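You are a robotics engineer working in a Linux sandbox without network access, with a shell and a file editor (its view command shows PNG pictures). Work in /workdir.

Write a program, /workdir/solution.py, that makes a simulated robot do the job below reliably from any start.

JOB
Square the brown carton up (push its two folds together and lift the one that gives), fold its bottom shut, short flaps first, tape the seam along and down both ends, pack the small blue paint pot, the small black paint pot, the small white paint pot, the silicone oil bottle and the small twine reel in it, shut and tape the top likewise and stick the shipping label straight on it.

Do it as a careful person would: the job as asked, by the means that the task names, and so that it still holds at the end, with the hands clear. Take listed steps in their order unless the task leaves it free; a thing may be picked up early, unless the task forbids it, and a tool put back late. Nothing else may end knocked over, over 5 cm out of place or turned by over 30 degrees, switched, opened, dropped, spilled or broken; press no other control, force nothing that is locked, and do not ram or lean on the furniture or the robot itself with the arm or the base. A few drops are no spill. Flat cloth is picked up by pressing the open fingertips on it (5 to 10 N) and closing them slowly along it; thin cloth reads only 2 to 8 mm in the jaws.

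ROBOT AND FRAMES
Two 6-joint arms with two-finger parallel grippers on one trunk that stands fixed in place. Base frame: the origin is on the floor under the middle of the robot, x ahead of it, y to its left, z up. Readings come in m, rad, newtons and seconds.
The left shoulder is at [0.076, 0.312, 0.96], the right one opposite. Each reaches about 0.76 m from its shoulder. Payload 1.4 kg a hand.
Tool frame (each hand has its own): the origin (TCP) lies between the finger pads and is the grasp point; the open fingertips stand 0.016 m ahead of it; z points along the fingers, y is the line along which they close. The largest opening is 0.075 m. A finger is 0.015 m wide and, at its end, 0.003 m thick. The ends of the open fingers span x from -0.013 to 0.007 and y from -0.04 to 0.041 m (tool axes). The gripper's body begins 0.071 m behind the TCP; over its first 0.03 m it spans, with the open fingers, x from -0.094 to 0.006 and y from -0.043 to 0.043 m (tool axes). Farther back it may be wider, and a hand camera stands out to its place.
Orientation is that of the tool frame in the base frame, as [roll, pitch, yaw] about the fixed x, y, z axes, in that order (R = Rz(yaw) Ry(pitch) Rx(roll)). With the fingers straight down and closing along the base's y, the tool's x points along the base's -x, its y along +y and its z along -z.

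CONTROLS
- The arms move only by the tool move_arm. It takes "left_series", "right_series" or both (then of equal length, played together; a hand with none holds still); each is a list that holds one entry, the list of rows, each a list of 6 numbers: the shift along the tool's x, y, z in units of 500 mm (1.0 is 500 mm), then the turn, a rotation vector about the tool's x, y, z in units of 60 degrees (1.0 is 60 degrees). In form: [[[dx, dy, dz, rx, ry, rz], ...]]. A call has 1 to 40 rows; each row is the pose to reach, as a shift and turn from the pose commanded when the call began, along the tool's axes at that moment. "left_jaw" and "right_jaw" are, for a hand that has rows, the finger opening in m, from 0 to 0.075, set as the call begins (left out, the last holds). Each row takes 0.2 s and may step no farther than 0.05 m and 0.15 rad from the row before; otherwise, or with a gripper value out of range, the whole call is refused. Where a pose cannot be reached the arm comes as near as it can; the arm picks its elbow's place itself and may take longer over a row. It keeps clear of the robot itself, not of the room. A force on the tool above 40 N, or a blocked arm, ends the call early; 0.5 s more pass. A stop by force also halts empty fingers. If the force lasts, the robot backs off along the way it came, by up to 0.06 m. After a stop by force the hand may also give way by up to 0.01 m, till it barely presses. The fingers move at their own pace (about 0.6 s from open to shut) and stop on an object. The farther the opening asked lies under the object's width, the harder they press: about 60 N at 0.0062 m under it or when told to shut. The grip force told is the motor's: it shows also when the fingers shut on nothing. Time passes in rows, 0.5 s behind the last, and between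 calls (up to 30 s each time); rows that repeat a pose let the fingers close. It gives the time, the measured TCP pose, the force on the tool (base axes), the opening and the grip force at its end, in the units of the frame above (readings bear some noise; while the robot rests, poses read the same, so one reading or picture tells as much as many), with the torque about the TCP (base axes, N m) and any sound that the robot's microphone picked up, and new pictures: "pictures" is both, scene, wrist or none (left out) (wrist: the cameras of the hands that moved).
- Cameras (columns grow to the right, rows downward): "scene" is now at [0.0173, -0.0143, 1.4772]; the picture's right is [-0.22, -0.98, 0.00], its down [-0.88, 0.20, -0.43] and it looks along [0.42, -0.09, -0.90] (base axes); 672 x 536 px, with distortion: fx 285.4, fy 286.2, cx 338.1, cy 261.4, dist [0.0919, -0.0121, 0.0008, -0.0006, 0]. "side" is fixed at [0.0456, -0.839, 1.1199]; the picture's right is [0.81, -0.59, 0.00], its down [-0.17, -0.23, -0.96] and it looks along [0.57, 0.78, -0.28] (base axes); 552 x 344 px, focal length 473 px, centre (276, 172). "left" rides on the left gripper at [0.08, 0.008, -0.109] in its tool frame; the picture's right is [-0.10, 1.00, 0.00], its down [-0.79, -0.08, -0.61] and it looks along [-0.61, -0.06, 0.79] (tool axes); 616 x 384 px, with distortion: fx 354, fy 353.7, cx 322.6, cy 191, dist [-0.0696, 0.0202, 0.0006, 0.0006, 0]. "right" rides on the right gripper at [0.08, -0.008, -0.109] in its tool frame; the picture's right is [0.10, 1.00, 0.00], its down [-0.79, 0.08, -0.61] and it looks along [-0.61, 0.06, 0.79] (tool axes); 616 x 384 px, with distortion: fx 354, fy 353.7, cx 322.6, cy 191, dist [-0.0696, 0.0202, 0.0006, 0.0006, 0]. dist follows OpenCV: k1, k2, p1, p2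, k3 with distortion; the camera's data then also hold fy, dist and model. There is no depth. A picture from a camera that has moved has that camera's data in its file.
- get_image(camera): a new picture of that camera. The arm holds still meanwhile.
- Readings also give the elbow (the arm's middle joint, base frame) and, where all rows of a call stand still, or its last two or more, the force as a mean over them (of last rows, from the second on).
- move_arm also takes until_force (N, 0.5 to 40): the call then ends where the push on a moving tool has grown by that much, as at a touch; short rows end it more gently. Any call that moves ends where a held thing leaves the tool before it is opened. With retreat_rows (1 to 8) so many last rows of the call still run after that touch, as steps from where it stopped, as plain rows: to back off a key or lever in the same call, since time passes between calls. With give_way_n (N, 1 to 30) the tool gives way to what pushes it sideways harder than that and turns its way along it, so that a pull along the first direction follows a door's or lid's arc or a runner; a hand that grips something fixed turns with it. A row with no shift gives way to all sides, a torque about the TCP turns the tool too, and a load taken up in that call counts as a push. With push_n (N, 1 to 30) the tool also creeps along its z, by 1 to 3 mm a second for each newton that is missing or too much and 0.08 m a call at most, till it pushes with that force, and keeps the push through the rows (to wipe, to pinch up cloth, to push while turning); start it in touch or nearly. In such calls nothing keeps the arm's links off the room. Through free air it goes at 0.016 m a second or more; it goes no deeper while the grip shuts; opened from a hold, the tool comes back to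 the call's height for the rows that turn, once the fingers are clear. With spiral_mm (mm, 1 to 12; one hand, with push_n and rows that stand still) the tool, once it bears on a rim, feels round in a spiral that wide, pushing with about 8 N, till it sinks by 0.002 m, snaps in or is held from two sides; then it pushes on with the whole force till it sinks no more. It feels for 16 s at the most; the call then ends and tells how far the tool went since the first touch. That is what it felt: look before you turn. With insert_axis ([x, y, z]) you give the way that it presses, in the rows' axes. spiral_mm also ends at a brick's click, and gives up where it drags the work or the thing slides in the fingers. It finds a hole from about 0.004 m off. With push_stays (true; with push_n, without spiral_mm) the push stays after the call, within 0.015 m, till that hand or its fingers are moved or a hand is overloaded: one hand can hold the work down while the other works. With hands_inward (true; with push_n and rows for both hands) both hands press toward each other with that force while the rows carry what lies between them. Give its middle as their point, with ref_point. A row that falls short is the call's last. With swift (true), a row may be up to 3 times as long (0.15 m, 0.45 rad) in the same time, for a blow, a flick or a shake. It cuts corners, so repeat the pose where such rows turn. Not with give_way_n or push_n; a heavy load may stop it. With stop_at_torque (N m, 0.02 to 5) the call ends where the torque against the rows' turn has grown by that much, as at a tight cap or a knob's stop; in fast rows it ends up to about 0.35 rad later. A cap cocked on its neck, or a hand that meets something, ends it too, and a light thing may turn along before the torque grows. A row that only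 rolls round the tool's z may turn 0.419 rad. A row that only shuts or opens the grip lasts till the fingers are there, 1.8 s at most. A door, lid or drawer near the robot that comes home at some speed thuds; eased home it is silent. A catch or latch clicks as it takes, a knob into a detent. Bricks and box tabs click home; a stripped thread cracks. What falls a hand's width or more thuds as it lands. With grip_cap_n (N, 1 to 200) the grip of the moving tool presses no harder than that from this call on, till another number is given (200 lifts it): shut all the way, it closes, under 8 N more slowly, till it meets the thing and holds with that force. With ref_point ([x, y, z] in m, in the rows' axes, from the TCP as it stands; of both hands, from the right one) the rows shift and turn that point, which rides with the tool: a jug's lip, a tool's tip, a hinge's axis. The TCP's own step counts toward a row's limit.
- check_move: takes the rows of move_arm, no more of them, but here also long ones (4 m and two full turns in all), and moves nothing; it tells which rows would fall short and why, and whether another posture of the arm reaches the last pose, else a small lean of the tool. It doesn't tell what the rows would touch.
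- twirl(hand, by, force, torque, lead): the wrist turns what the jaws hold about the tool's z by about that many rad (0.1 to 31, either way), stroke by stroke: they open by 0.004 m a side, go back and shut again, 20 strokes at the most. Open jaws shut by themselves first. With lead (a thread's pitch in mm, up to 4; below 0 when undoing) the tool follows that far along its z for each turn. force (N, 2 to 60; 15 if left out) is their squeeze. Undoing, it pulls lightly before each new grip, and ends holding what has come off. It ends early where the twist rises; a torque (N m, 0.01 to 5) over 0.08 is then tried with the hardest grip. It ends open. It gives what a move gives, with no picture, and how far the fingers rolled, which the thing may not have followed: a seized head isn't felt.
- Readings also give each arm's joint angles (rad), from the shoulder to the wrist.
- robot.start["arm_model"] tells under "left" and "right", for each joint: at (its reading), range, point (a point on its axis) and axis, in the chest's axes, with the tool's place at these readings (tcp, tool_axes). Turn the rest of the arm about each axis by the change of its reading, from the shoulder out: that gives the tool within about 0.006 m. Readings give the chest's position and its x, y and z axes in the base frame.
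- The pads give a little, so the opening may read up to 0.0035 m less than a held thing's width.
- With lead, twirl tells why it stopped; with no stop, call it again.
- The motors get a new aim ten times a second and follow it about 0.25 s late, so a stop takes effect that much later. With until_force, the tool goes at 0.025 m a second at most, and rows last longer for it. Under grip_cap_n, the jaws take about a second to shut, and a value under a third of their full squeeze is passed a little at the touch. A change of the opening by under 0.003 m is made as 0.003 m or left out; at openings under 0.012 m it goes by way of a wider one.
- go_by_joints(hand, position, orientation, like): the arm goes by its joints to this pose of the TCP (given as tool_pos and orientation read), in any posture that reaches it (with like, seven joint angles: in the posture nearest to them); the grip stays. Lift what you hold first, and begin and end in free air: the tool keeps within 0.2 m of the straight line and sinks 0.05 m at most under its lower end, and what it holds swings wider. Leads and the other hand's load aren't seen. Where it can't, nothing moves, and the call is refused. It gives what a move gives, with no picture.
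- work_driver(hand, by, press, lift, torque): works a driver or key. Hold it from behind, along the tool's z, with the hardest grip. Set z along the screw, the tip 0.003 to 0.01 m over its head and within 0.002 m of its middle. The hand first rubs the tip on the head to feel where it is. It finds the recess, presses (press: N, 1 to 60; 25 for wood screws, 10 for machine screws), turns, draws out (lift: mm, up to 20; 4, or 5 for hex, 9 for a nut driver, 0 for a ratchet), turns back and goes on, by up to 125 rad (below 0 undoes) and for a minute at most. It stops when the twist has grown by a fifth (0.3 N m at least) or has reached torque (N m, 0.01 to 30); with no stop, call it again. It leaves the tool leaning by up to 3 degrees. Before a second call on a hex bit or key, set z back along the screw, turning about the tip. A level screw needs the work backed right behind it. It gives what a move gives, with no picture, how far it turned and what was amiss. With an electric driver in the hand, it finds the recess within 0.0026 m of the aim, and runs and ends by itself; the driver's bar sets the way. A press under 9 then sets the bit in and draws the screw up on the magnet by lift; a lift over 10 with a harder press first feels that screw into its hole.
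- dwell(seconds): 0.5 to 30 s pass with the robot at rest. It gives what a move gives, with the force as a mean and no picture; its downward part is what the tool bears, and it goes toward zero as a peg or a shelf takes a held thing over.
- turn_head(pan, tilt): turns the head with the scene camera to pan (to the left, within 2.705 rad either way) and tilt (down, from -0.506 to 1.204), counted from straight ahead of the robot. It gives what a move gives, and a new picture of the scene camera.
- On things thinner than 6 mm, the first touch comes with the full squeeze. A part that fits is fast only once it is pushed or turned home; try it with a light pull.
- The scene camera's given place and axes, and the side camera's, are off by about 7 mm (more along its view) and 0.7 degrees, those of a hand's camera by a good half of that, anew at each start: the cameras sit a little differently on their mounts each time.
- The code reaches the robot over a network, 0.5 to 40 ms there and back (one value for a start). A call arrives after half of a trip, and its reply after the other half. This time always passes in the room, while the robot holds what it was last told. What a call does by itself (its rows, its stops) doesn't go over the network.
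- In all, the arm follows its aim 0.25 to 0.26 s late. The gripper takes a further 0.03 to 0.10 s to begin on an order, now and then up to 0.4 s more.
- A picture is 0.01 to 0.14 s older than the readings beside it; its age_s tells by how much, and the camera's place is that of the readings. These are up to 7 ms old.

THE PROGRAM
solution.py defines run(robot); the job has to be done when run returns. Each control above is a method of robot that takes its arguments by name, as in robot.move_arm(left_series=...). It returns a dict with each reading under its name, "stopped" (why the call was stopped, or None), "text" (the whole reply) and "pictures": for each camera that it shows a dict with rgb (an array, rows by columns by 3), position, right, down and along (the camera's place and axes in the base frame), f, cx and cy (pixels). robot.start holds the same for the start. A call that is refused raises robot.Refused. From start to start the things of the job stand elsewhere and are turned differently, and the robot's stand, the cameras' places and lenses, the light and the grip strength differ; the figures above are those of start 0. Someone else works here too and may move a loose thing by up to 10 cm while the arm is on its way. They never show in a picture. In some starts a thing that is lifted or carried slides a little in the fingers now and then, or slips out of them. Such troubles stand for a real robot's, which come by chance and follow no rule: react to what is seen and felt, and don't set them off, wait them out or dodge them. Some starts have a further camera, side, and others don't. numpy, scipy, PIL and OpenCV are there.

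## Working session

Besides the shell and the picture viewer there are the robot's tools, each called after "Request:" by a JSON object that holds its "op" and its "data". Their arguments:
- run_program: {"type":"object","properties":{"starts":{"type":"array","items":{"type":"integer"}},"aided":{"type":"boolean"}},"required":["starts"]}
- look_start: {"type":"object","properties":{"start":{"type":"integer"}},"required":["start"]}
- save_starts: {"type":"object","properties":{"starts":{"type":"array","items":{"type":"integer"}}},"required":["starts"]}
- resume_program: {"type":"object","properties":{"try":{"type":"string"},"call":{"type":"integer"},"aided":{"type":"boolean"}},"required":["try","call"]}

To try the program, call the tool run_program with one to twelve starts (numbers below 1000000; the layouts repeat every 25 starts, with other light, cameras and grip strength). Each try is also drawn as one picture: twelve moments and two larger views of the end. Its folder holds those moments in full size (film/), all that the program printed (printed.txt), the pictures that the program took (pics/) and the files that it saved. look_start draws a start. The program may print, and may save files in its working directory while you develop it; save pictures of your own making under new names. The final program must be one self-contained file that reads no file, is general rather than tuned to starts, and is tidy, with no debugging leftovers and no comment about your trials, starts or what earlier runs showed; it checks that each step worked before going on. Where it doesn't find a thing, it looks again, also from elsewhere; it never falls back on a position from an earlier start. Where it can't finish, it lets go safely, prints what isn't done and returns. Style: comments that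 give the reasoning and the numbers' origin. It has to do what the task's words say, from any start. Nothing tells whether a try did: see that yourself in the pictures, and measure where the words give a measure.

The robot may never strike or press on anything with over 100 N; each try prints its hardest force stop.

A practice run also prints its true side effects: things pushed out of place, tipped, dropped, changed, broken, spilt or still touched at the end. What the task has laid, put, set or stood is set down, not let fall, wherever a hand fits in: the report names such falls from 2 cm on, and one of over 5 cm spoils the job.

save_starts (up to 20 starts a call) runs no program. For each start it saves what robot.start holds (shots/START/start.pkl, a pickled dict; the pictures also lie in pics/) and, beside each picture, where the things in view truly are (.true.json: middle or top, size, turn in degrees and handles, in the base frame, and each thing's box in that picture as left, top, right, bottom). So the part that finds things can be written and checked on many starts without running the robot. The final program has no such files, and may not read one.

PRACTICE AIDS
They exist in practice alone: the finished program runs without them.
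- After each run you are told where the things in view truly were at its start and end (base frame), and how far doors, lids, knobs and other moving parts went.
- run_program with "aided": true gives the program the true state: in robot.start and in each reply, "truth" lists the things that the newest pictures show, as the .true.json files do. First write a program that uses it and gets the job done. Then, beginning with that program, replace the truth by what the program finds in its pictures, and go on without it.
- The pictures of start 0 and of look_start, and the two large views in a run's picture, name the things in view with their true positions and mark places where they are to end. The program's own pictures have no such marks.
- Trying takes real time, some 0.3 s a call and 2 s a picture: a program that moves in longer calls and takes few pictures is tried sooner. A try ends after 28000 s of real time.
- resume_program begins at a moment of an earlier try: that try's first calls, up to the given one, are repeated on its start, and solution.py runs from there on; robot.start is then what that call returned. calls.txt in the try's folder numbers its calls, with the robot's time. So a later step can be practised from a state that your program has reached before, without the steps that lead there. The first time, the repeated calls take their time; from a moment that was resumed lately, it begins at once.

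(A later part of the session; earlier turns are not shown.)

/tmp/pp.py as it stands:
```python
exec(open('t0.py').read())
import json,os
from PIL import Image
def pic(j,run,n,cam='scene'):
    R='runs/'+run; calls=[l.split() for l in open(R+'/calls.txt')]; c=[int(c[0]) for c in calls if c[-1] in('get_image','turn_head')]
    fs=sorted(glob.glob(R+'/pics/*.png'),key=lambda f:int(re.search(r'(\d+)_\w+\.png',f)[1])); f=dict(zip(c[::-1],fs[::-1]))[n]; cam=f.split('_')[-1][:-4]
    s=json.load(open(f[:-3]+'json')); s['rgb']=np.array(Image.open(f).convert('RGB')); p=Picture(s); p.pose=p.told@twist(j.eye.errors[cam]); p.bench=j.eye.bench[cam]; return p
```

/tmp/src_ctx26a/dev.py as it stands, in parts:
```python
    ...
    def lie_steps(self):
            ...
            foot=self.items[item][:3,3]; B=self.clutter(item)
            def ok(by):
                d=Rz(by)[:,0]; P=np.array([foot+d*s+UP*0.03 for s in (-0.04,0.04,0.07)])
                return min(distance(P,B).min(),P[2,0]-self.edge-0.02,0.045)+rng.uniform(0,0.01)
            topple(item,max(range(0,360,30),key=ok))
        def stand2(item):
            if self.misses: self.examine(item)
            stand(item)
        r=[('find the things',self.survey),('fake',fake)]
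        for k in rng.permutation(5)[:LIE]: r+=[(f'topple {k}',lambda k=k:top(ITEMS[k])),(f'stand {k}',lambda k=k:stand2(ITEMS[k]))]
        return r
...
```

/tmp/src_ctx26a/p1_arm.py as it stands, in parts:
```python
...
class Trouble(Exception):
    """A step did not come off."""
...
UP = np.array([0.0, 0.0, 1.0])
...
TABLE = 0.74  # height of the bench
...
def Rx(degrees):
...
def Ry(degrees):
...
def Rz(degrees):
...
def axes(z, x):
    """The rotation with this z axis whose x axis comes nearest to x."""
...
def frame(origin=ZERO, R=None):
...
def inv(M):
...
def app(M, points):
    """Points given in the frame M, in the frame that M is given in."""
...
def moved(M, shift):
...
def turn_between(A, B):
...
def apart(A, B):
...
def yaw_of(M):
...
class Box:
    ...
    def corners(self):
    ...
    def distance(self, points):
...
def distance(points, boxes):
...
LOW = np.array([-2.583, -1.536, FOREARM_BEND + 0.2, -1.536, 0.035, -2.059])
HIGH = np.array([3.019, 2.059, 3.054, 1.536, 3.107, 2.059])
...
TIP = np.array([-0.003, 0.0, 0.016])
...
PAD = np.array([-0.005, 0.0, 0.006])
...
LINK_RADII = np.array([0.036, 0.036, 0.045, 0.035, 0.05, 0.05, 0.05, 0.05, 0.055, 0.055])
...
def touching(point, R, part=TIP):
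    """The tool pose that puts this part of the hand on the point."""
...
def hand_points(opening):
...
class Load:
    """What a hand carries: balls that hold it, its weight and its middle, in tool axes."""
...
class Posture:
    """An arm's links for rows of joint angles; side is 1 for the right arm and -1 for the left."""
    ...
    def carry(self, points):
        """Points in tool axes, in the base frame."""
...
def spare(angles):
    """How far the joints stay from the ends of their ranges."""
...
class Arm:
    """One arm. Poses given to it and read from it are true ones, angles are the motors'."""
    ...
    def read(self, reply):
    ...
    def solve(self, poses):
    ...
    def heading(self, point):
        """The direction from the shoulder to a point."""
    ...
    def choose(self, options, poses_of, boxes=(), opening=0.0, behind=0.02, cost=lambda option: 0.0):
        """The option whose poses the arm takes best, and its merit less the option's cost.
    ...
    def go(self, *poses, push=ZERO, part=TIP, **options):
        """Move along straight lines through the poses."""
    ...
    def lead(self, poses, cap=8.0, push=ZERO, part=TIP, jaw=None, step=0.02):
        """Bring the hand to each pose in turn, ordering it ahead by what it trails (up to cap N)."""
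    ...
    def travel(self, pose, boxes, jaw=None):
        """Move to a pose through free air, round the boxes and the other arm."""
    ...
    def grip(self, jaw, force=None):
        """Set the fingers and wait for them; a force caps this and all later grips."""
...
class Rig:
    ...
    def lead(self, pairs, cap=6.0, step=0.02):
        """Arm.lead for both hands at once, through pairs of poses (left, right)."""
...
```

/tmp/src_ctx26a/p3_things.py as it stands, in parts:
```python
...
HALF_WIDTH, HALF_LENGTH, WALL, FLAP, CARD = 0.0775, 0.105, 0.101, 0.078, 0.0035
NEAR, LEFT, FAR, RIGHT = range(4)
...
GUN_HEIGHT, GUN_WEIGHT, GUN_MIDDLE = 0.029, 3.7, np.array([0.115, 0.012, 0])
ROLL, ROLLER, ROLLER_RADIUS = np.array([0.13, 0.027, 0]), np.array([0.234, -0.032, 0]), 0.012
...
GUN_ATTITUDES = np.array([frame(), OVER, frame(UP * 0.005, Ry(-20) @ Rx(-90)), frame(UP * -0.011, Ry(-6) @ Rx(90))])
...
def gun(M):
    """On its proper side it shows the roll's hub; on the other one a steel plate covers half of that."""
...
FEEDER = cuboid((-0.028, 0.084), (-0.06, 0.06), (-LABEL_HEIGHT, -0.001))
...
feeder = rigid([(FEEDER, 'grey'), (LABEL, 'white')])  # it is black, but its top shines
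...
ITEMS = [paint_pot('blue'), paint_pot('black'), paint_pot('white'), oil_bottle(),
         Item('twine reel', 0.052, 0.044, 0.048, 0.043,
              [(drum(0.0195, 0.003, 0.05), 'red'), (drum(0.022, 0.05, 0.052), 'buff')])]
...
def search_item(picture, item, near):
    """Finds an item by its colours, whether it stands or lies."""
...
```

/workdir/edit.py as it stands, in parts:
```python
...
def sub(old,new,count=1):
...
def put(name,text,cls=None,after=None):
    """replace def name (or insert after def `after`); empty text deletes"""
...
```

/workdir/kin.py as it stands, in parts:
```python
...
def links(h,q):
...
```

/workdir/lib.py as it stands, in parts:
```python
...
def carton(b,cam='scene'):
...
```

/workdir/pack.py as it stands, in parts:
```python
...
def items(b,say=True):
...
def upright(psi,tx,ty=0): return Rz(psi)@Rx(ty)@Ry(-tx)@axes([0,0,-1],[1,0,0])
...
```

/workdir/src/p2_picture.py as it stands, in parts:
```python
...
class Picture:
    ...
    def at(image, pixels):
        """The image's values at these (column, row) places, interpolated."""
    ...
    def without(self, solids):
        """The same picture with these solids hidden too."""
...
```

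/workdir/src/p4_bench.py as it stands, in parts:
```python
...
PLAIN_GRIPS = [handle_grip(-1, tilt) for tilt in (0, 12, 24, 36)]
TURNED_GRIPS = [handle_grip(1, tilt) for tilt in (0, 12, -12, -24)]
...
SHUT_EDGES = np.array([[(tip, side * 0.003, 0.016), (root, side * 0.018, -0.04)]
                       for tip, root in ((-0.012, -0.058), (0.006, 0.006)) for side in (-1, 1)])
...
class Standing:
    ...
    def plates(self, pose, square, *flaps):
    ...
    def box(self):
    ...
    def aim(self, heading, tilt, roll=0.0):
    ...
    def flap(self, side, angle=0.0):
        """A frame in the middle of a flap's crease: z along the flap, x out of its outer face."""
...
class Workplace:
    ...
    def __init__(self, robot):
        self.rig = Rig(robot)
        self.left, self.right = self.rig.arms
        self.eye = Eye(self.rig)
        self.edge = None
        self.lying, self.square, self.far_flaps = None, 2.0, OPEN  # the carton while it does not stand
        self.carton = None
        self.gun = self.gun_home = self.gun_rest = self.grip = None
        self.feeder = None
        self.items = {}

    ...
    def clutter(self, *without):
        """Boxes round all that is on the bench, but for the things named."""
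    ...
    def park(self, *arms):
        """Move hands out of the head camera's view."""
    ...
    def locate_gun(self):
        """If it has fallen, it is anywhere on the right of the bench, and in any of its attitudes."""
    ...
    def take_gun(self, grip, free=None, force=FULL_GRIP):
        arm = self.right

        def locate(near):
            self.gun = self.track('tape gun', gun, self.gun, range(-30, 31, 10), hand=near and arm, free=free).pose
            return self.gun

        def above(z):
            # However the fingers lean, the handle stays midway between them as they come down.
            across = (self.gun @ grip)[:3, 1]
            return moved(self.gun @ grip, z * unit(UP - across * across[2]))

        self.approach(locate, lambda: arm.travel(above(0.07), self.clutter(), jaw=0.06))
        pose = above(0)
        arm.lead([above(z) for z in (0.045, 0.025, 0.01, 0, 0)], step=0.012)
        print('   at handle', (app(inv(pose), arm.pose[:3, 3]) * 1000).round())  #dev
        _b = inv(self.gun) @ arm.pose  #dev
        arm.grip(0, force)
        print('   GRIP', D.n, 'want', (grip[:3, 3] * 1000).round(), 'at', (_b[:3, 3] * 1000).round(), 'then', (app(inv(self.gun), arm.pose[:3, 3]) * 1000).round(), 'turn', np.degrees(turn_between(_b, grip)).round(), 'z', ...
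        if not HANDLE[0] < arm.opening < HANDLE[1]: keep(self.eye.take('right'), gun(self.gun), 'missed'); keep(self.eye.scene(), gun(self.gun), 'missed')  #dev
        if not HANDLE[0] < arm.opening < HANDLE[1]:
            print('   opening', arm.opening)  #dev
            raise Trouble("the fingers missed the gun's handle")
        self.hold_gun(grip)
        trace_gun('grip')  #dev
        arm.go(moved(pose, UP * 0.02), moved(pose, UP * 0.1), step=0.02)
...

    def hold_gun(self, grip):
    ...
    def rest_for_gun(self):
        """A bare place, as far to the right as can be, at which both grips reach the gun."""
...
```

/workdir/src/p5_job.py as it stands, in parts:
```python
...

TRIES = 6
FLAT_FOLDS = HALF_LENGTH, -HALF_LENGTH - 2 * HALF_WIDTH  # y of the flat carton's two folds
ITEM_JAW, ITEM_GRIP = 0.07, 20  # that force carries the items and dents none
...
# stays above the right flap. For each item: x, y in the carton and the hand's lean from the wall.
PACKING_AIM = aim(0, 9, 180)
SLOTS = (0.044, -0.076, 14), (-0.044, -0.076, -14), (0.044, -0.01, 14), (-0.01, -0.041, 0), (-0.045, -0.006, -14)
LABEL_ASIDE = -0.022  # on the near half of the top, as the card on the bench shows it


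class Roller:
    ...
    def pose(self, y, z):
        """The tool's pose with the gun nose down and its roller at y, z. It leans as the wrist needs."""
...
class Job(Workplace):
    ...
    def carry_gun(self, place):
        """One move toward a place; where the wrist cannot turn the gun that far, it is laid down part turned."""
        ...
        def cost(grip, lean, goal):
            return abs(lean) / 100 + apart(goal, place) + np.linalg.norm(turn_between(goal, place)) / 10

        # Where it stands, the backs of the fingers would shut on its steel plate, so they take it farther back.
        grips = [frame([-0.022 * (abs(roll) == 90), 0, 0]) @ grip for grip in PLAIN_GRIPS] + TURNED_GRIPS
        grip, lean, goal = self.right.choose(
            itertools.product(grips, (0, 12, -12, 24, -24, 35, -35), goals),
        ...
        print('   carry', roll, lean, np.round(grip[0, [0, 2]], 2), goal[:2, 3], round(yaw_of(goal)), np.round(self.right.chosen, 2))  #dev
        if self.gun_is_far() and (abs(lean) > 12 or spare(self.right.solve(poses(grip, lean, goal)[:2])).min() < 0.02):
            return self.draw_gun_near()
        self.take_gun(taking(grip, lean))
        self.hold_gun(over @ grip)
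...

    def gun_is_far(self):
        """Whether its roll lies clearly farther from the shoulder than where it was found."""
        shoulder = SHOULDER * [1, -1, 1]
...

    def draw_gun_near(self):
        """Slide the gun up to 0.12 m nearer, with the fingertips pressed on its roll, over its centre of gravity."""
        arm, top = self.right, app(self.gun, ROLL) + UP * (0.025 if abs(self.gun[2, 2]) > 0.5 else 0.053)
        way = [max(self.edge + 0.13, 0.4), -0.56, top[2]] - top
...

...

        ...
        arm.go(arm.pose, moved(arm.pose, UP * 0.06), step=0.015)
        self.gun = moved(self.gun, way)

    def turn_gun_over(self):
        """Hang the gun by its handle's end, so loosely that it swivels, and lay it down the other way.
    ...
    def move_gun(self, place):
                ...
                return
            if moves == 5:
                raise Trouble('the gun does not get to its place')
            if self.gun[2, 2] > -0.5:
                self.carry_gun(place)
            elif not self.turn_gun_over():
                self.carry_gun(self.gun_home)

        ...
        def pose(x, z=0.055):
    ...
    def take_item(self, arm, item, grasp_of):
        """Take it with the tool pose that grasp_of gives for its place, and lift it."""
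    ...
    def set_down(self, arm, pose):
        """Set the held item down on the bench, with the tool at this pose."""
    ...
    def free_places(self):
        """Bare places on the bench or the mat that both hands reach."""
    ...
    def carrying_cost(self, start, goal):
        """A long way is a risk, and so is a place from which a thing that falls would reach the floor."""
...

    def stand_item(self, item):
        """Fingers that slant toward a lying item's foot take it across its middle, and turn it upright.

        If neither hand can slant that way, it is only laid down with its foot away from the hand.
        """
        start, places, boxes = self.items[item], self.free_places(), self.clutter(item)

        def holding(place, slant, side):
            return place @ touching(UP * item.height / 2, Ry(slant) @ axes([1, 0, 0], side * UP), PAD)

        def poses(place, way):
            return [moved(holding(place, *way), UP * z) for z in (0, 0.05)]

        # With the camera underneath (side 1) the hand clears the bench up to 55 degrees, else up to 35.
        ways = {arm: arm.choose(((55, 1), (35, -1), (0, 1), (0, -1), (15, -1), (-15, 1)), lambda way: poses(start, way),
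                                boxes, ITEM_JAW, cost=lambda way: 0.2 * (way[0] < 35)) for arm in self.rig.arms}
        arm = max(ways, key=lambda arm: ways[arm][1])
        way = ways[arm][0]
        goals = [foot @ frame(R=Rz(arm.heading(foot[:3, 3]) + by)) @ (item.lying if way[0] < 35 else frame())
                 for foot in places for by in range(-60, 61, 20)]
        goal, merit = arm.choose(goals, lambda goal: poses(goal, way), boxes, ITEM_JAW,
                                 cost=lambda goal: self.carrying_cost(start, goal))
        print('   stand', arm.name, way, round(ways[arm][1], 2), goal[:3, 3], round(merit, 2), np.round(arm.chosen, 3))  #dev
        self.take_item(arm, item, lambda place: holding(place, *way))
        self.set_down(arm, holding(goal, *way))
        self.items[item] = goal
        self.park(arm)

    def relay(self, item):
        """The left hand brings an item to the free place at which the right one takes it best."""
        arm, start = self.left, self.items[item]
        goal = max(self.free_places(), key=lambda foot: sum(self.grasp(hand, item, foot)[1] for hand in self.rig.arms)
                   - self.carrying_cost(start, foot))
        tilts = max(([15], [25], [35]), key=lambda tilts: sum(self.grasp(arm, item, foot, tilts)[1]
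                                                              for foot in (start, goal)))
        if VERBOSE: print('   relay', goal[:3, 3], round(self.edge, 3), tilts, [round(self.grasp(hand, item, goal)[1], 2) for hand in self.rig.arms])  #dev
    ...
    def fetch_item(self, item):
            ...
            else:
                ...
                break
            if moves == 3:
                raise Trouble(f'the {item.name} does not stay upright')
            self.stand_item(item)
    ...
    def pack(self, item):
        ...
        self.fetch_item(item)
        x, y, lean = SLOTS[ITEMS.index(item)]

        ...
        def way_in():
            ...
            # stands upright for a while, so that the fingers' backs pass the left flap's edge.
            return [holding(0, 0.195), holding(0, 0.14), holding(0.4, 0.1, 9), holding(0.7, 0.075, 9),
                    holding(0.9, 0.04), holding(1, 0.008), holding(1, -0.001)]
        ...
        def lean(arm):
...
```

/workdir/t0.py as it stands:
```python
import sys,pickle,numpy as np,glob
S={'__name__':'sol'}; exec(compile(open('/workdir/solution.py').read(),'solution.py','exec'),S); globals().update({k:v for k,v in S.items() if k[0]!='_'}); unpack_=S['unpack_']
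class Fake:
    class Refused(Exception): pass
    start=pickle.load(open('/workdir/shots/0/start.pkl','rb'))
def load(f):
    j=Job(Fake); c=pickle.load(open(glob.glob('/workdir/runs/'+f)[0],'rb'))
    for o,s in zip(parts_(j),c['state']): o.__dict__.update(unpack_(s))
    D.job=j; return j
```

```bash
cd /workdir && cp -r src /tmp/src_ctx27a && cat > /tmp/e.py <<'EOF'
from edit import *
sub("TRIES = 6","TRIES = 10")
sub("""        self.gun = self.gun_home = self.gun_rest = self.grip = None
""","""        self.gun = self.gun_home = self.gun_rest = self.grip = None
        self.missed_grips = []
""")
sub("""            raise Trouble("the fingers missed the gun's handle")
        self.hold_gun(grip)
""","""            self.missed_grips.append(grip)
            raise Trouble("the fingers missed the gun's handle")
        self.missed_grips = []
        self.hold_gun(grip)
""")
sub("""            return abs(lean) / 100 + apart(goal, place) + np.linalg.norm(turn_between(goal, place)) / 10

        # Where it stands, the backs of the fingers would shut on its steel plate, so they take it farther back.
        grips = [frame([-0.022 * (abs(roll) == 90), 0, 0]) @ grip for grip in PLAIN_GRIPS] + TURNED_GRIPS
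""","""            missed = sum(np.allclose(taking(grip, lean), each) for each in self.missed_grips)
            return abs(lean) / 100 + apart(goal, place) + np.linalg.norm(turn_between(goal, place)) / 10 + missed / 4

        # Unless the steel plate is underneath, the fingers' backs would shut on it; so they go farther back.
        grips = [frame([-0.028 * (roll != 0), 0, 0]) @ grip for grip in PLAIN_GRIPS] + TURNED_GRIPS
""")
sub("""        if self.gun_is_far() and (abs(lean) > 12 or spare(self.right.solve(poses(grip, lean, goal)[:2])).min() < 0.02):
            return self.draw_gun_near()
""","""        strained = abs(lean) > 12 or spare(self.right.solve(poses(grip, lean, goal)[:2])).min() < 0.02
        if abs(roll) == 90 and (strained or self.missed_grips):
            return self.tip_gun_over()
        if self.gun_is_far() and (strained or self.missed_grips):
            return self.draw_gun_near()
""")
sub("""    def gun_is_far(self):
""","""    def tip_gun_over(self):
        \"\"\"Lay a standing gun down by a push high on its roll: on its proper side, if there is room for that.\"\"\"
        arm, hub, boxes = self.right, app(self.gun, ROLL), self.clutter('gun', 'handle')

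        def room(way):
            # The roll's middle comes down 0.08 m aside. The bench reaches 0.83 m to the right at least.
            lands = hub + 0.08 * way
            return min(lands[0] - self.edge, lands[1] + 0.83, distance(lands[None], boxes)[0], 0.04)

        way = max((-self.gun[:3, 2], self.gun[:3, 2]), key=room)

        def poses(R):
            # From 30 mm beside the roll to where the gun leans by 40 degrees; it balances at 21 or 32.
            return [touching(hub + way * ahead + UP * z, R)
                    for ahead, z in ((-0.055, 0.09), (-0.055, 0.025), (0.045, 0.025))]

        def overhang(R):
            return max(((SHUT_EDGES[:, 1] - SHUT_EDGES[:, 0]) @ R.T @ way).max() - 0.025, 0)

        R = arm.choose([aim(arm.heading(hub) + aside, tilt, roll) for aside in (0, 30, -30)
                        for tilt in (0, 15, 30, 45) for roll in range(-135, 181, 45)],
                       poses, boxes, cost=lambda R: 10 * overhang(R))[0]
        print('   tip', way.round(2), round(way @ self.gun[:3, 2]), R[:, 2].round(2), round(overhang(R), 3), np.round(arm.chosen, 2))  #dev
        above, beside, over = poses(R)
        arm.travel(above, self.clutter(), 0)
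        arm.lead([beside] * 2, step=0.015)
        arm.go(over, step=0.006)
        arm.go(moved(over, UP * 0.08))
        self.missed_grips = []

    def gun_is_far(self):
""")
sub("""UP * (0.025 if abs(self.gun[2, 2]) > 0.5 else 0.053)""","""UP * 0.025""")
sub("""        self.gun = moved(self.gun, way)
""","""        self.gun, self.missed_grips = moved(self.gun, way), []
""")
sub("""            if moves == 5:
                raise Trouble('the gun does""","""            if moves == 7:
                raise Trouble('the gun does""")
sub("""            elif not self.turn_gun_over():""","""            elif self.missed_grips or not self.turn_gun_over():""")
put('stand_item','''    def stand_item(self, item):
        """Fingers that slant toward a lying item's foot take it across its middle, and turn it upright.

        If neither hand can slant that way, it is only laid down elsewhere, best with its foot away from the hand.
        """
        start, places, boxes = self.items[item], self.free_places(), self.clutter(item)

        def holding(place, slant, side, lean):
            # Leaning round the item's axis, they take it nearer to their tips, which keeps the lower one off the bench.
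            return place @ touching(UP * item.height / 2, Rz(lean) @ Ry(slant) @ axes([1, 0, 0], side * UP),
                                    PAD + UP * abs(lean) / 6000)

        def poses(place, way):
            return [moved(holding(place, *way), UP * z) for z in (0, 0.05)]

        def taking(arm):
            return arm.choose([(*slanting, lean) for slanting in SLANTINGS for lean in (0, 11, -11, 22, -22)],
                              lambda way: poses(start, way), boxes, ITEM_JAW,
                              cost=lambda way: 0.2 * (way[0] < 35) + max(-way[0], 0) / 500 + abs(way[2]) / 250)

        arm, (way, merit) = max(((arm, taking(arm)) for arm in self.rig.arms), key=lambda pair: pair[1][1])
        if merit < -1:
            raise Trouble(f'neither hand can get at the {item.name}')
        attitude, turns = (frame(), 60) if way[0] >= 35 else (item.lying, 180)
        # It is round, so it can be put down without the lean.
        goals = [(foot @ frame(R=Rz(arm.heading(foot[:3, 3]) + by)) @ attitude @ frame(R=Rz(-way[2])), by)
                 for foot in places for by in range(-turns, turns + 1, 30)]
        goal = arm.choose(goals, lambda goal: poses(goal[0], way), boxes, ITEM_JAW,
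                          cost=lambda goal: self.carrying_cost(start, goal[0]) + max(abs(goal[1]) - 30, 0) / 500)[0][0]
        print('   stand', arm.name, way, round(merit, 2), goal[:3, 3], goal[:3, 2], np.round(arm.chosen, 3))  #dev
        self.take_item(arm, item, lambda place: holding(place, *way))
        self.set_down(arm, holding(goal, *way))
        self.items[item] = goal @ frame(R=Rz(way[2]))
        self.park(arm)
''',cls='Job')
sub("""PACKING_AIM = aim(0, 9, 180)
""","""PACKING_AIM = aim(0, 9, 180)
# How the fingers can slant toward a lying item's foot, with the camera toward its top (1) or its foot.
# With the camera underneath the hand clears the bench up to 55 degrees, else up to 35.
SLANTINGS = ((55, 1), (40, 1), (35, -1), (20, 1), (15, -1), (0, 1), (0, -1), (-15, 1), (-20, -1), (-35, 1), (-40, -1))
""")
sub("""            if moves == 3:
                raise Trouble(f'the {item.name} does not stay""","""            if moves == 4:
                raise Trouble(f'the {item.name} does not stay""")
EOF
PYTHONPATH=. python /tmp/e.py; sed -n 1,18p src/p5_job.py; sed -n '/== 712/,$p' runs/148_start207/out.txt | cut -c1-200 | head -50; cat build.py | head -40
```

```text
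from p4_bench import *  #dev

# ---------------------------------------------------------------------------------------------
# The job's steps
# ---------------------------------------------------------------------------------------------

TRIES = 10
FLAT_FOLDS = HALF_LENGTH, -HALF_LENGTH - 2 * HALF_WIDTH  # y of the flat carton's two folds

ITEM_JAW, ITEM_GRIP = 0.07, 20  # that force carries the items and dents none
# The right hand packs with its camera to the right and raised. In the carton's right half that
# stays above the right flap. For each item: x, y in the carton and the hand's lean from the wall.
PACKING_AIM = aim(0, 9, 180)
# How the fingers can slant toward a lying item's foot, with the camera toward its top (1) or its foot.
# With the camera underneath the hand clears the bench up to 55 degrees, else up to 35.
SLANTINGS = ((55, 1), (40, 1), (35, -1), (20, 1), (15, -1), (0, 1), (0, -1), (-15, 1), (-20, -1), (-35, 1), (-40, -1))
SLOTS = (0.044, -0.076, 14), (-0.044, -0.076, -14), (0.044, -0.01, 14), (-0.01, -0.041, 0), (-0.045, -0.006, -14)
LABEL_ASIDE = -0.022  # on the near half of the top, as the card on the bench shows it
== 712 t1280 (736s) pack the twine reel
   ck 712
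   713 see carton [ 0.462 -0.223] 3 [92.  1.  2. -2. -2.] 1.00 0.83 0.7 e  
   714 see twine reel [0.461 0.162] 0 1.00 0.66 1.4 e [ 5. -1.] 0 
   relay [0.408 0.12  0.746] 0.293 [15] [np.float64(-0.02), np.float64(0.0)]
   717 see twine reel [0.459 0.165] 0 1.00 0.73 0.6 e [3. 2.] 0 
   grasp left [0.849 0.079]
    722 at l [ 6. -2. 33.] o70 F[ 0. -0.  0.]
    723 grip l [ 6. -3. 32.] o43 F[0. 1. 1.]
   734 see twine reel [0.412 0.12 ] 0 1.00 0.91 0.4 e [9. 0.] 0 
   grasp right [0.184 0.077]
    739 at r [-1. -0. 29.] o70 F[-0.  0. -0.]
    740 grip r [-2.  1. 29.] o41 F[1. 0. 2.]
   743 see carton [ 0.462 -0.223] 3 [92.  1.  2. -2. -2.] 1.00 0.70 0.7 e [5. 1.] lb=90 lw=88
    750 in r [-16.  -0.  60.] o41 F[-1. -1.  2.]
Could not pack the twine reel: the twine reel does not come down on the carton's floor.
FAILED 750 ['<lambda>:2844', 'pack:2591']
   762 see carton [ 0.465 -0.222] 1 [92.  1.  0. -4. -2.] 0.99 0.83 0.7 e  
   flaps [ 1.  0. -4.  0.] bb=90 fb=90 lb=90 bt=-1 lw=88
   ck 766
   767 see carton [ 0.465 -0.221] 2 [92.  1. -0. -4. -2.] 1.00 0.83 0.7 e  
   769 see twine reel [0.407 0.116] 0 1.00 0.76 1.2 e [ 4. -1.] 0 
   attitude 2.5 1.41 [0.7 0.6 0.8 0.7 0.5 0.1 0.4 0.5 0.7 0.8 1.4 1.2 1.  0.8 0.6 0.3 0.4 0.6]
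   771 see twine reel [0.407 0.116] 0 1.00 0.76 1.2 e [ 4. -1.] 0 
   775 see twine reel [0.41  0.119] 0 1.00 0.89 0.5 e [7. 2.] 0 
   grasp right [0.125 0.07 ]
    780 at r [-0.  1. 34.] o72 F[-1. -0.  1.]
    781 grip r [-1. -1. 28.] o40 F[-0. -2. -0.]
   784 see carton [ 0.465 -0.221] 1 [92.  1. -0. -4. -2.] 0.99 0.71 0.7 e [5. 1.] lb=90 bt=-1 rt=-1 lw=88
    791 in r [-13.   1.  58.] o40 F[-0.  0.  2.]
== 794 t1436 (814s) fold the top flaps
"""build.py final | build.py [VERBOSE=1] [STOP='name'] [RETRY=1] [KEEP=1]"""
import sys,glob,re
text='\n'.join(re.sub(r'^from p\d\w+ import \*  #dev\n','',open(f).read()) for f in sorted(glob.glob('/workdir/src/p[0-9]*.py')))
if sys.argv[1:]==['final']: text=''.join(l for l in text.splitlines(True) if not l.rstrip().endswith('#dev'))
else: text+='\nVERBOSE=0; STOP=None; RETRY=0; KEEP=0; CANTS=0; BASE=None; LIE=None\n'+'\n'.join(sys.argv[1:])+'\n'+open('/workdir/src/dev.py').read()
open('/workdir/solution.py','w').write(text); compile(text,'solution.py','exec'); print(len(text.splitlines()),'lines')
```

```bash
cd /workdir && for r in runs/148_* runs/146_* runs/143_*; do echo -n "$r: "; grep " in r " $r/out.txt | sed 's/.* in r \(\[[^]]*\]\).*/\1/' | tr -d '\n'; echo; done; awk '/    def lead/,/    def travel/' src/p1_arm.py | head -30; python /tmp/cp.py 148_start207 743 762 784 | tail -1; ls runs/148_start207/film
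```

```text
runs/148_start207: [ 33. -75.  54.][-23. -76.  63.][32. -9. 53.][-11. -44.  44.][-16.  -0.  60.][-13.   1.  58.]
runs/148_start213: [ 34. -75.  53.][-25. -73.  61.][ 33. -10.  55.][-12. -43.  41.][-19.   1.  58.]
runs/148_start214: [ 32. -76.  53.][-34. -74.  56.][33. -9. 53.][ -9. -43.  43.][-32.  -3.  47.]
runs/146_start191: [ 34. -76.  53.][-27. -75.  57.][33. -7. 54.][-10. -40.  38.][-32.  -4.  46.]
runs/146_start192: [ 32. -75.  54.][-26. -75.  58.][ 33. -10.  53.][-11. -42.  49.][-24.  -2.  56.]
runs/146_start193: [ 32. -76.  55.][-27. -77.  62.][ 32. -10.  52.][ -7. -44.  44.][-13.  -2.  56.]
runs/146_start194: [ 32. -76.  53.][-27. -76.  57.][ 32. -10.  53.][-10. -42.  40.][-19.  -2.  54.]
runs/146_start195: [ 30. -75.  53.][-33. -75.  55.][ 31. -11.  54.][-10. -42.  40.][-33.  -5.  45.]
runs/146_start196: [ 34. -76.  54.][-25. -75.  62.][ 33. -11.  54.][-11. -46.  42.][-15.  -0.  57.]
runs/146_start197: [ 34. -76.  56.][-27. -78.  62.][ 32. -10.  49.][ -9. -41.  43.][-22.  -2.  58.]
runs/146_start198: [ 31. -76.  51.][-33. -77.  55.][33. -9. 53.][-10. -43.  42.][-40.  -5.  42.]
runs/146_start199: [ 33. -75.  54.]
runs/146_start200: [ 33. -75.  52.][-25. -75.  61.][ 30. -11.  52.][-11. -42.  44.][-13.  -0.  56.]
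runs/146_start202: [ 34. -76.  55.][-24. -77.  63.][32. -9. 52.][ -8. -45.  46.][-13.  -2.  58.]
runs/146_start203: [ 34. -76.  56.][-28. -75.  59.][ 34. -10.  53.][-10. -43.  40.][-32.  -5.  47.]
runs/143_start171: [ 33. -75.  53.][-27. -77.  58.][ 33. -10.  54.][ -9. -43.  40.][-20.  -4.  55.]
runs/143_start172: [ 33. -76.  53.]
runs/143_start173: [ 35. -77.  53.][-22. -77.  62.][ 33. -10.  54.]
runs/143_start174: [ 33. -76.  53.][-24. -77.  62.][ 33. -10.  54.][ -9. -42.  44.][-33.  -3.  43.]
runs/143_start175: [ 36. -76.  57.][-26. -75.  62.][34. -9. 54.][ -9. -42.  43.][-16.  -1.  57.]
runs/143_start176: [ 32. -76.  55.][-23. -74.  59.][ 33. -12.  52.][ -9. -42.  41.][-18.   1.  54.]
runs/143_start177: [ 33. -76.  54.][-25. -77.  60.][33. -9. 53.][ -9. -42.  43.][-38.  -5.  41.]
runs/143_start178: [ 34. -75.  54.][-27. -76.  58.][ 34. -11.  53.][-10. -44.  40.][-33.  -5.  44.]
runs/143_start179: [ 33. -77.  54.][-28. -75.  60.][ 33. -10.  54.][ -9. -43.  41.][-20.  -2.  55.]
runs/143_start180: [ 35. -76.  53.][-28. -75.  59.][ 33. -11.  53.][-10. -42.  45.][-17.   1.  52.]
runs/143_start181: [ 36. -75.  55.][-28. -75.  59.][ 31. -10.  51.][ -9. -41.  39.][-34.  -3.  47.]
runs/143_start182: [ 33. -77.  53.][-21. -76.  59.][33. -9. 53.][-11. -44.  42.][-14.  -1.  57.]
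    def lead(self, poses, cap=8.0, push=ZERO, part=TIP, jaw=None, step=0.02):
        """Bring the hand to each pose in turn, ordering it ahead by what it trails (up to cap N)."""
        for pose in poses:
            self.rig.play({self: [self.target(pose, push, part, self.lag(cap, push, part))]}, step, jaw)

    def travel(self, pose, boxes, jaw=None):
    def lead(self, pairs, cap=6.0, step=0.02):
        """Arm.lead for both hands at once, through pairs of poses (left, right)."""
        for pair in pairs:
            self.play({arm: [arm.target(pose, lag=arm.lag(cap))] for arm, pose in zip(self.arms, pair)}, step)
784 /workdir/runs/148_start207/pics/813_scene.png
00_0s.png
01_453s.png
02_659s.png
03_857s.png
04_966s.png
05_1072s.png
06_1110s.png
07_1154s.png
08_1236s.png
09_1364s.png
10_1376s.png
11_1437s.png
```

```bash
cd /workdir && cat > /tmp/a.py <<'EOF'
exec(open('/tmp/pp.py').read())
for ck in ('148_start207/ck0712.pkl','148_start213/ck0673.pkl','148_start214/ck0700.pkl'):
    j=load(ck); carton=j.carton; arm=j.right; print(ck,carton.pose[:2,3],yaw_of(carton.pose),j.home[:2,3],arm.zero.round(3))
    B=carton.plates(carton.pose,carton.square,*carton.flaps)
    for k,alts in ((1,[(-0.044,-0.076,-14),(-0.044,-0.076,-9),(-0.04,-0.076,-6)]),(4,[(-0.045,-0.006,-14),(-0.045,-0.006,-9),(-0.045,-0.006,-5),(-0.04,-0.006,0)])):
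      item=ITEMS[k]
      for x,y,lean in alts:
        def holding(share, z, pitch=0.0):
            foot = [share * x, np.interp(share, [0, 0.7], [-0.045, y]), 2 * CARD + z + item.width / 2 * abs(np.sin(np.radians(share * lean)))]
            R = Rx(pitch) @ Ry(-share * lean) @ Rz(-90)
            return carton.pose @ frame(foot, R) @ frame(UP * item.grip, PACKING_AIM)
        P=holding(1,-0.001); q=arm.solve([P]); at=Posture(arm.side,q.clip(LOW,HIGH)+arm.zero); H=hand_points(0.04)
        dh=[b.distance(at.carry(H[H[:,2]<0])).min() for b in B]; dl=(distance(at.links,B)-LINK_RADII)
        print(k,lean,(app(inv(carton.pose)@P,TIP)*1000).round(),'spare',np.minimum(q-LOW,HIGH-q).round(2),'hand',np.round(min(dh),3),'links',dl.min().round(3),dl.argmin(),'room',arm.room(q,[]).round(3))
EOF
python /tmp/a.py; grep -h SHORT runs/148_*/out.txt | cut -c1-200 | tail -12
```

```text
148_start207/ck0712.pkl [ 0.462 -0.223] 3.0002032004615806 [ 0.455 -0.225] [-0.013 -0.009 -0.021 -0.008 -0.026 -0.019]
1 -14 [-33. -76.  54.] spare [[2.77 1.25 1.04 0.39 1.38 0.62]] hand 0.009 links 0.003 1 room [0.165]
1 -9 [-37. -76.  53.] spare [[2.77 1.34 1.19 0.53 1.37 0.63]] hand 0.0 links 0.019 1 room [0.162]
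1 -6 [-35. -76.  52.] spare [[2.77 1.38 1.26 0.61 1.37 0.63]] hand -0.001 links 0.026 1 room [0.161]
4 -14 [-37.  -6.  42.] spare [[2.67 1.19 0.98 0.37 1.43 0.78]] hand -0.001 links -0.002 1 room [0.16]
4 -9 [-40.  -6.  41.] spare [[2.66 1.28 1.13 0.51 1.4  0.8 ]] hand -0.002 links 0.001 1 room [0.157]
4 -5 [-42.  -6.  40.] spare [[2.65 1.34 1.24 0.62 1.38 0.81]] hand -0.002 links 0.003 1 room [0.155]
4 0 [-40.  -6.  38.] spare [[2.64 1.4  1.27 0.76 1.36 0.83]] hand -0.001 links 0.005 1 room [0.154]
148_start213/ck0673.pkl [ 0.452 -0.223] -3.0110184593152636 [ 0.455 -0.225] [ 0.015 -0.018  0.005 -0.063 -0.02  -0.028]
1 -14 [-33. -76.  54.] spare [[2.74 1.28 1.09 0.35 1.42 0.74]] hand 0.01 links 0.0 1 room [0.164]
1 -9 [-37. -76.  53.] spare [[2.75 1.37 1.23 0.49 1.4  0.75]] hand 0.001 links 0.016 1 room [0.161]
1 -6 [-35. -76.  52.] spare [[2.76 1.41 1.29 0.56 1.39 0.76]] hand -0.001 links 0.023 1 room [0.159]
4 -14 [-37.  -6.  42.] spare [[2.7  1.19 0.98 0.32 1.46 0.89]] hand -0.002 links -0.005 1 room [0.16]
4 -9 [-40.  -6.  41.] spare [[2.68 1.28 1.12 0.45 1.43 0.92]] hand -0.002 links -0.002 1 room [0.157]
4 -5 [-42.  -6.  40.] spare [[2.67 1.34 1.22 0.56 1.41 0.94]] hand -0.002 links 0.0 1 room [0.155]
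4 0 [-40.  -6.  38.] spare [[2.65 1.39 1.29 0.69 1.37 0.96]] hand -0.002 links 0.002 1 room [0.153]
148_start214/ck0700.pkl [ 0.445 -0.232] 3.4106929260494674 [ 0.455 -0.225] [ 0.007 -0.015  0.004  0.04   0.031 -0.047]
1 -14 [-33. -76.  54.] spare [[2.73 1.31 1.14 0.49 1.43 0.63]] hand 0.009 links 0.009 1 room [0.163]
1 -9 [-37. -76.  53.] spare [[2.74 1.4  1.28 0.63 1.42 0.64]] hand -0.0 links 0.026 1 room [0.16]
1 -6 [-35. -76.  52.] spare [[2.74 1.44 1.28 0.71 1.42 0.64]] hand -0.001 links 0.033 1 room [0.159]
4 -14 [-37.  -6.  42.] spare [[2.7  1.26 1.09 0.48 1.48 0.8 ]] hand -0.002 links 0.0 1 room [0.159]
4 -9 [-40.  -6.  41.] spare [[2.69 1.34 1.22 0.61 1.46 0.81]] hand -0.002 links 0.003 1 room [0.156]
4 -5 [-42.  -6.  40.] spare [[2.68 1.4  1.29 0.72 1.44 0.83]] hand -0.002 links 0.005 1 room [0.154]
4 0 [-40.  -6.  38.] spare [[2.67 1.45 1.19 0.85 1.42 0.84]] hand -0.001 links 0.007 1 room [0.153]
    SHORT 534 right hand out of reach, approached as far as the arm can row 39 (row 39: the arm can't take that pose from this posture; short by 0.02 m and 0.052 rad)
    SHORT 568 right hand out of reach, approached as far as the arm can row 18 (row 18: joint 4 at its end (1 is at the shoulder); short by 0.024 m and 0.105 rad)
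```

```bash
cd /workdir && cat > /tmp/a.py <<'EOF'
exec(open('/tmp/pp.py').read())
J=[load(ck) for ck in ('148_start207/ck0712.pkl','148_start213/ck0673.pkl')]
print(NEAR,FAR,LEFT,RIGHT)
for k,y0 in ((1,(-0.076,)),(4,(-0.006,0.0))):
  item=ITEMS[k]
  for y in y0:
   for lean in (-14,-10,-6):
    for pitch in (0,3,6,9):
      out=[]
      for j in J:
        carton=j.carton; arm=j.right; B=carton.plates(carton.pose,90,0,0,0,0); x=-0.044
        foot = [x, y, 2 * CARD -0.001 + item.width / 2 * abs(np.sin(np.radians(lean)))]
        P=carton.pose @ frame(foot, Rx(pitch) @ Ry(-lean) @ Rz(-90)) @ frame(UP * item.grip, PACKING_AIM)
        q=arm.solve([P]); at=Posture(arm.side,q.clip(LOW,HIGH)+arm.zero); H=hand_points(0.04)
        dh=np.array([b.distance(at.carry(H[H[:,2]<0])).min() for b in B]); dl=np.array([(b.distance(at.links)-LINK_RADII).min() for b in B])
        out.append(f'hand {dh.min()*1000:.0f}@{dh.argmin()} link {dl.min()*1000:.0f}@{dl.argmin()} sp {spare(q).min():.2f}')
      print(k,y,lean,pitch,*out,sep=' | ')
print([ (app(inv(carton.pose),b.corners()).mean(0)*1000).round() for b in B])
print((app(inv(carton.pose),at.links[0])*1000).round())
EOF
python /tmp/a.py
```

```text
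0 2 1 3
1 | -0.076 | -14 | 0 | hand 10@1 link 1@7 sp 0.39 | hand 10@1 link 1@7 sp 0.35
1 | -0.076 | -14 | 3 | hand 8@10 link 5@7 sp 0.39 | hand 8@10 link 5@7 sp 0.36
1 | -0.076 | -14 | 6 | hand 7@10 link 7@7 sp 0.39 | hand 7@10 link 7@7 sp 0.37
1 | -0.076 | -14 | 9 | hand 10@10 link 9@7 sp 0.39 | hand 9@10 link 10@7 sp 0.38
1 | -0.076 | -10 | 0 | hand 3@1 link 14@7 sp 0.50 | hand 2@1 link 14@7 sp 0.46
1 | -0.076 | -10 | 3 | hand 3@1 link 17@7 sp 0.51 | hand 3@1 link 17@7 sp 0.47
1 | -0.076 | -10 | 6 | hand 3@1 link 19@7 sp 0.51 | hand 3@1 link 19@7 sp 0.48
1 | -0.076 | -10 | 9 | hand 3@1 link 21@7 sp 0.51 | hand 3@1 link 21@7 sp 0.49
1 | -0.076 | -6 | 0 | hand -2@1 link 27@7 sp 0.62 | hand -2@1 link 27@7 sp 0.57
1 | -0.076 | -6 | 3 | hand -2@1 link 29@7 sp 0.60 | hand -2@1 link 29@7 sp 0.58
1 | -0.076 | -6 | 6 | hand -2@1 link 31@7 sp 0.56 | hand -2@1 link 32@7 sp 0.60
1 | -0.076 | -6 | 9 | hand -2@1 link 33@7 sp 0.53 | hand -2@1 link 33@7 sp 0.60
4 | -0.006 | -14 | 0 | hand -1@4 link -5@7 sp 0.36 | hand -1@4 link -5@4 sp 0.31
4 | -0.006 | -14 | 3 | hand 6@4 link -3@7 sp 0.38 | hand 6@4 link -2@7 sp 0.34
4 | -0.006 | -14 | 6 | hand -0@10 link -0@7 sp 0.40 | hand -0@10 link 1@7 sp 0.36
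4 | -0.006 | -14 | 9 | hand 4@10 link 2@7 sp 0.41 | hand 4@10 link 3@7 sp 0.39
4 | -0.006 | -10 | 0 | hand -1@4 link 2@4 sp 0.48 | hand -1@4 link -2@4 sp 0.42
4 | -0.006 | -10 | 3 | hand 0@1 link 10@7 sp 0.50 | hand 0@1 link 9@4 sp 0.45
4 | -0.006 | -10 | 6 | hand 0@10 link 12@7 sp 0.52 | hand 0@10 link 14@7 sp 0.48
4 | -0.006 | -10 | 9 | hand 1@1 link 14@7 sp 0.53 | hand 0@1 link 15@7 sp 0.50
4 | -0.006 | -6 | 0 | hand -1@4 link 4@4 sp 0.59 | hand -2@4 link 1@4 sp 0.53
4 | -0.006 | -6 | 3 | hand -1@1 link 15@4 sp 0.61 | hand -2@1 link 11@4 sp 0.56
4 | -0.006 | -6 | 6 | hand -1@1 link 25@7 sp 0.63 | hand -1@1 link 23@4 sp 0.59
4 | -0.006 | -6 | 9 | hand -1@1 link 27@7 sp 0.64 | hand -1@1 link 28@7 sp 0.61
4 | 0.0 | -14 | 0 | hand -1@4 link -5@4 sp 0.36 | hand -2@4 link -9@4 sp 0.30
4 | 0.0 | -14 | 3 | hand -0@4 link -2@7 sp 0.38 | hand -0@4 link -1@7 sp 0.33
4 | 0.0 | -14 | 6 | hand 3@10 link -0@7 sp 0.39 | hand 3@10 link 1@7 sp 0.36
4 | 0.0 | -14 | 9 | hand 2@10 link 2@7 sp 0.41 | hand 2@10 link 3@7 sp 0.38
4 | 0.0 | -10 | 0 | hand -2@3 link -2@4 sp 0.47 | hand -2@3 link -5@4 sp 0.42
4 | 0.0 | -10 | 3 | hand -0@4 link 8@4 sp 0.49 | hand -0@4 link 5@4 sp 0.44
4 | 0.0 | -10 | 6 | hand 0@1 link 12@7 sp 0.51 | hand 0@1 link 14@7 sp 0.47
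4 | 0.0 | -10 | 9 | hand 1@1 link 14@7 sp 0.53 | hand 0@1 link 15@7 sp 0.49
4 | 0.0 | -6 | 0 | hand -2@3 link 0@4 sp 0.59 | hand -2@3 link -3@4 sp 0.52
4 | 0.0 | -6 | 3 | hand -1@1 link 11@4 sp 0.61 | hand -2@1 link 7@4 sp 0.55
4 | 0.0 | -6 | 6 | hand -1@1 link 22@4 sp 0.63 | hand -1@1 link 18@4 sp 0.58
4 | 0.0 | -6 | 9 | hand -1@1 link 27@7 sp 0.64 | hand -1@1 link 28@7 sp 0.60
[array([-77.,   0.,  50.]), array([-77.,   0., 140.]), array([-38.,   0.,   0.]), array([  0., 105.,  50.]), array([  0., 105., 137.]), array([ 0., 66.,  3.]), array([78., -0., 50.]), array([ 78.,  -0., 140.]), array([39.,  0.,  0.]), array([   0., -105.,   50.]), array([   0., -105.,  137.]), array([  0., -66.,   3.])]
[[ -22.   37.  222.]
 [  24.   54.  218.]
 [ -16.   39.  296.]
 [  19.   52.  262.]
 [-217.  -35.  429.]
 [-167.  -16.  396.]
 [-116.    2.  363.]
 [ -66.   21.  329.]
 [-318.  -72.  289.]
 [-268.  -54.  358.]]
```

```bash
cd /workdir && cat > /tmp/e.py <<'EOF'
from edit import *
sub("""# stays above the right flap. For each item: x, y in the carton and the hand's lean from the wall.
PACKING_AIM = aim(0, 9, 180)
# How the fingers can slant toward a lying item's foot, with the camera toward its top (1) or its foot.
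# With the camera underneath the hand clears the bench up to 55 degrees, else up to 35.
SLANTINGS = ((55, 1), (40, 1), (35, -1), (20, 1), (15, -1), (0, 1), (0, -1), (-15, 1), (-20, -1), (-35, 1), (-40, -1))
SLOTS = (0.044, -0.076, 14), (-0.044, -0.076, -14), (0.044, -0.01, 14), (-0.01, -0.041, 0), (-0.045, -0.006, -14)
""","""# stays above the right flap. For each item: x, y in the carton, the hand's lean from the wall, and
# its pitch. Both angles keep the hand clear of the nearest flap and the wrist clear of the others.
PACKING_AIM = aim(0, 9, 180)
SLOTS = ((0.044, -0.076, 14, 0), (-0.044, -0.076, -11, 0), (0.044, -0.01, 14, 0), (-0.01, -0.041, 0, 0),
         (-0.044, -0.006, -11, 5))
# How the fingers can slant toward a lying item's foot, with the camera toward its top (1) or its foot.
# With the camera underneath the hand clears the bench up to 55 degrees, else up to 35.
SLANTINGS = ((55, 1), (40, 1), (35, -1), (20, 1), (15, -1), (0, 1), (0, -1), (-15, 1), (-20, -1), (-35, 1), (-40, -1))
""")
sub("x, y, lean = SLOTS[ITEMS.index(item)]","x, y, lean, last_pitch = SLOTS[ITEMS.index(item)]")
sub("def holding(share, z, pitch=0.0):","def holding(share, z, pitch=last_pitch):")
sub("return [holding(0, 0.195), holding(0, 0.14), holding(0.4, 0.1, 9)","return [holding(0, 0.195, 0), holding(0, 0.14, 0), holding(0.4, 0.1, 9)")
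sub("""        # It is round, so it can be put down without the lean.
""","""        # It is round, so it can be put down turned about its axis, which takes the lean out.
""")
s=open('src/dev.py').read()
s=s.replace("""        r=[('find the things',self.survey),('fake',fake)]
""","""        def stand_gun():
            if self.gun_rest is None: self.gun_rest=self.rest_for_gun()
            self.move_gun(self.gun_rest); arm=self.right; A=GUN_ATTITUDES[2]; opts=[]
            for _ in range(300):
                hub=np.array([rng.uniform(max(self.edge+0.1,0.38),0.5),rng.uniform(-0.68,-0.56),TABLE+GUN_HEIGHT]); G=frame(hub,Rz(rng.uniform(10,130)))@frame([-0.113,0,0.012])@A@frame(R=Rx(9))
                opts.append((G,PLAIN_GRIPS[rng.integers(3)],rng.uniform(0,0.05)))
            (G,grip,_),m=arm.choose(opts,lambda o:[o[0]@o[1],moved(o[0]@o[1],UP*0.09),o[0]@o[1]@frame([0,0,-0.04]),self.gun@o[1]],self.clutter('gun','handle'),cost=lambda o:o[2]); print('STAND',G[:3,3],round(yaw_of(G)),round(m,2))
            self.take_gun(grip); pose=G@grip; arm.travel(moved(pose,UP*0.09),self.clutter()); arm.lead([moved(pose,UP*0.04),pose]); arm.load,self.grip,self.gun=Load(),None,G
            arm.go(moved(pose,UP*-0.01)); arm.grip(0.05); arm.go(moved(pose,UP*-0.01)@frame([0,0,-0.05]),step=0.01); arm.go(moved(arm.pose,UP*0.12)); self.park(); self.locate_gun(); print('STOOD',self.gun[2,:3].round(2))
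            u=rng.uniform()
            if abs(self.gun[2,2])<0.5 and u<0.35: self.gun=self.gun@frame(ROLL,Ry(180))@frame(-ROLL); self.tip_gun_over()
            elif u<0.8: self.missed_grips=[frame()]*int(abs(self.gun[2,2])<0.5)
        def fetch_gun(): self.move_gun(self.gun_rest)
        r=[('find the things',self.survey),('fake',lambda:setattr(Job,'take_stock',Job.park))]+[('stand gun',stand_gun),('fetch gun',fetch_gun)]*2+[('fake',fake)]
""")
open('src/dev.py','w').write(s)
EOF
PYTHONPATH=. python /tmp/e.py && python build.py VERBOSE=1 RETRY=1 LIE=1 && cat > /tmp/a.py <<'EOF'
exec(open('/tmp/pp.py').read())
import time
j=load('148_start213/ck0281.pkl'); j.missed_grips=[]
class Stop(Exception): pass
def stop(*a,**k): raise Stop
Arm.travel=stop
j.gun=np.array([[0.228,0.083,-0.97,0.398],[0.911,0.332,0.243,-0.75],[0.342,-0.94,0,0.774],[0,0,0,1.]])
Job.take_gun=stop; Job.take_item=stop
t=time.time()
try: j.carry_gun(j.gun_rest)
except Stop: print(time.time()-t)
j=load('148_start214/ck0700.pkl'); p=pic(j,'147_start214',[int(l.split()[0]) for l in open('runs/147_start214/calls.txt') if 'get_image' in l and float(l.split()[1])>1198][0]); j.eye.scene=lambda *a:p
item=ITEMS[4]; s=search_item(p.without([app(j.feeder, FEEDER), j.carton.box().corners()]),item,np.array([0.52,0,TABLE])); print(s.pose.round(2),s.share); j.items[item]=s.pose
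t=time.time()
try: j.stand_item(item)
except Stop: print(time.time()-t)
EOF
python /tmp/a.py
```

```text
3146 lines
   carry 90 -24 [-1.  0.] [ 0.367 -0.48 ] -11 [-0.17  0.11]
   tip [ 0.97 -0.24 -0.  ] -1 [ 0.2  -0.17 -0.97] 0 [0.55 0.14]
0.5060489177703857
[[-0.    0.57 -0.82  0.6 ]
 [-0.   -0.82 -0.57 -0.05]
 [-1.    0.    0.    0.76]
 [ 0.    0.    0.    1.  ]] 1.0
   stand right (20, 1, 22) -0.79 [ 0.566 -0.015  0.762] [-1.    -0.012  0.   ] [0.186 0.02 ]
0.877098560333252
```

```bash
cd /workdir && cat >> /tmp/a.py <<'EOF'
B=j.clutter(item); P=s.pose
def holding(place, slant, side, lean): return place @ touching(UP * item.height / 2, Rz(lean) @ Ry(slant) @ axes([1, 0, 0], side * UP), PAD + UP * abs(lean) / 6000)
for a in j.rig.arms:
    R=[]
    for w in itertools.product(range(-55,56,10),(1,-1),(0,11,-11,22,-22,33,-33)):
        m=a.choose([w],lambda w:[moved(holding(P,*w),UP*z) for z in (0,0.05)],B,ITEM_JAW)[1]; R.append((round(m,2),w,np.round(a.chosen,3)))
    for r in sorted(R,key=lambda r:-r[0])[:6]: print(a.name,r)
print(j.carton.pose[:2,3],j.feeder[:2,3])
EOF
python /tmp/a.py
```

```text
   carry 90 -24 [-1.  0.] [ 0.367 -0.48 ] -11 [-0.17  0.11]
   tip [ 0.97 -0.24 -0.  ] -1 [ 0.2  -0.17 -0.97] 0 [0.55 0.14]
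0.4864542484283447
[[-0.    0.57 -0.82  0.6 ]
 [-0.   -0.82 -0.57 -0.05]
 [-1.    0.    0.    0.76]
 [ 0.    0.    0.    1.  ]] 1.0
   stand right (20, 1, 22) -0.79 [ 0.566 -0.015  0.762] [-1.    -0.012  0.   ] [0.186 0.02 ]
0.856884241104126
left (np.float64(-0.22), (5, 1, 33), array([ 0.312, -0.003]))
left (np.float64(-0.25), (15, 1, 33), array([ 0.538, -0.005]))
left (np.float64(-0.29), (-15, -1, 33), array([ 0.059, -0.002]))
left (np.float64(-0.31), (-5, -1, 33), array([ 0.136, -0.011]))
left (np.float64(-0.43), (5, -1, 33), array([ 0.195, -0.02 ]))
left (np.float64(-0.48), (15, -1, 33), array([ 0.241, -0.025]))
right (np.float64(-0.45), (25, 1, 33), array([ 0.64 , -0.022]))
right (np.float64(-0.59), (25, 1, 22), array([ 0.579, -0.034]))
right (np.float64(-0.66), (35, 1, 33), array([ 0.984, -0.04 ]))
right (np.float64(-0.73), (25, 1, 11), array([ 0.498, -0.046]))
right (np.float64(-0.75), (35, 1, 22), array([ 0.935, -0.048]))
right (np.float64(-0.82), (25, 1, -11), array([ 0.253, -0.054]))
[ 0.445 -0.232] [0.659 0.07 ]
```

```bash
cd /workdir && cat > /tmp/e.py <<'EOF'
from edit import *
sub("for slanting in SLANTINGS for lean in (0, 11, -11, 22, -22)]","for slanting in SLANTINGS for lean in range(-33, 34, 11)]")
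EOF
PYTHONPATH=. python /tmp/e.py && python build.py VERBOSE=1 RETRY=1 LIE=1
```

```text
3146 lines
```

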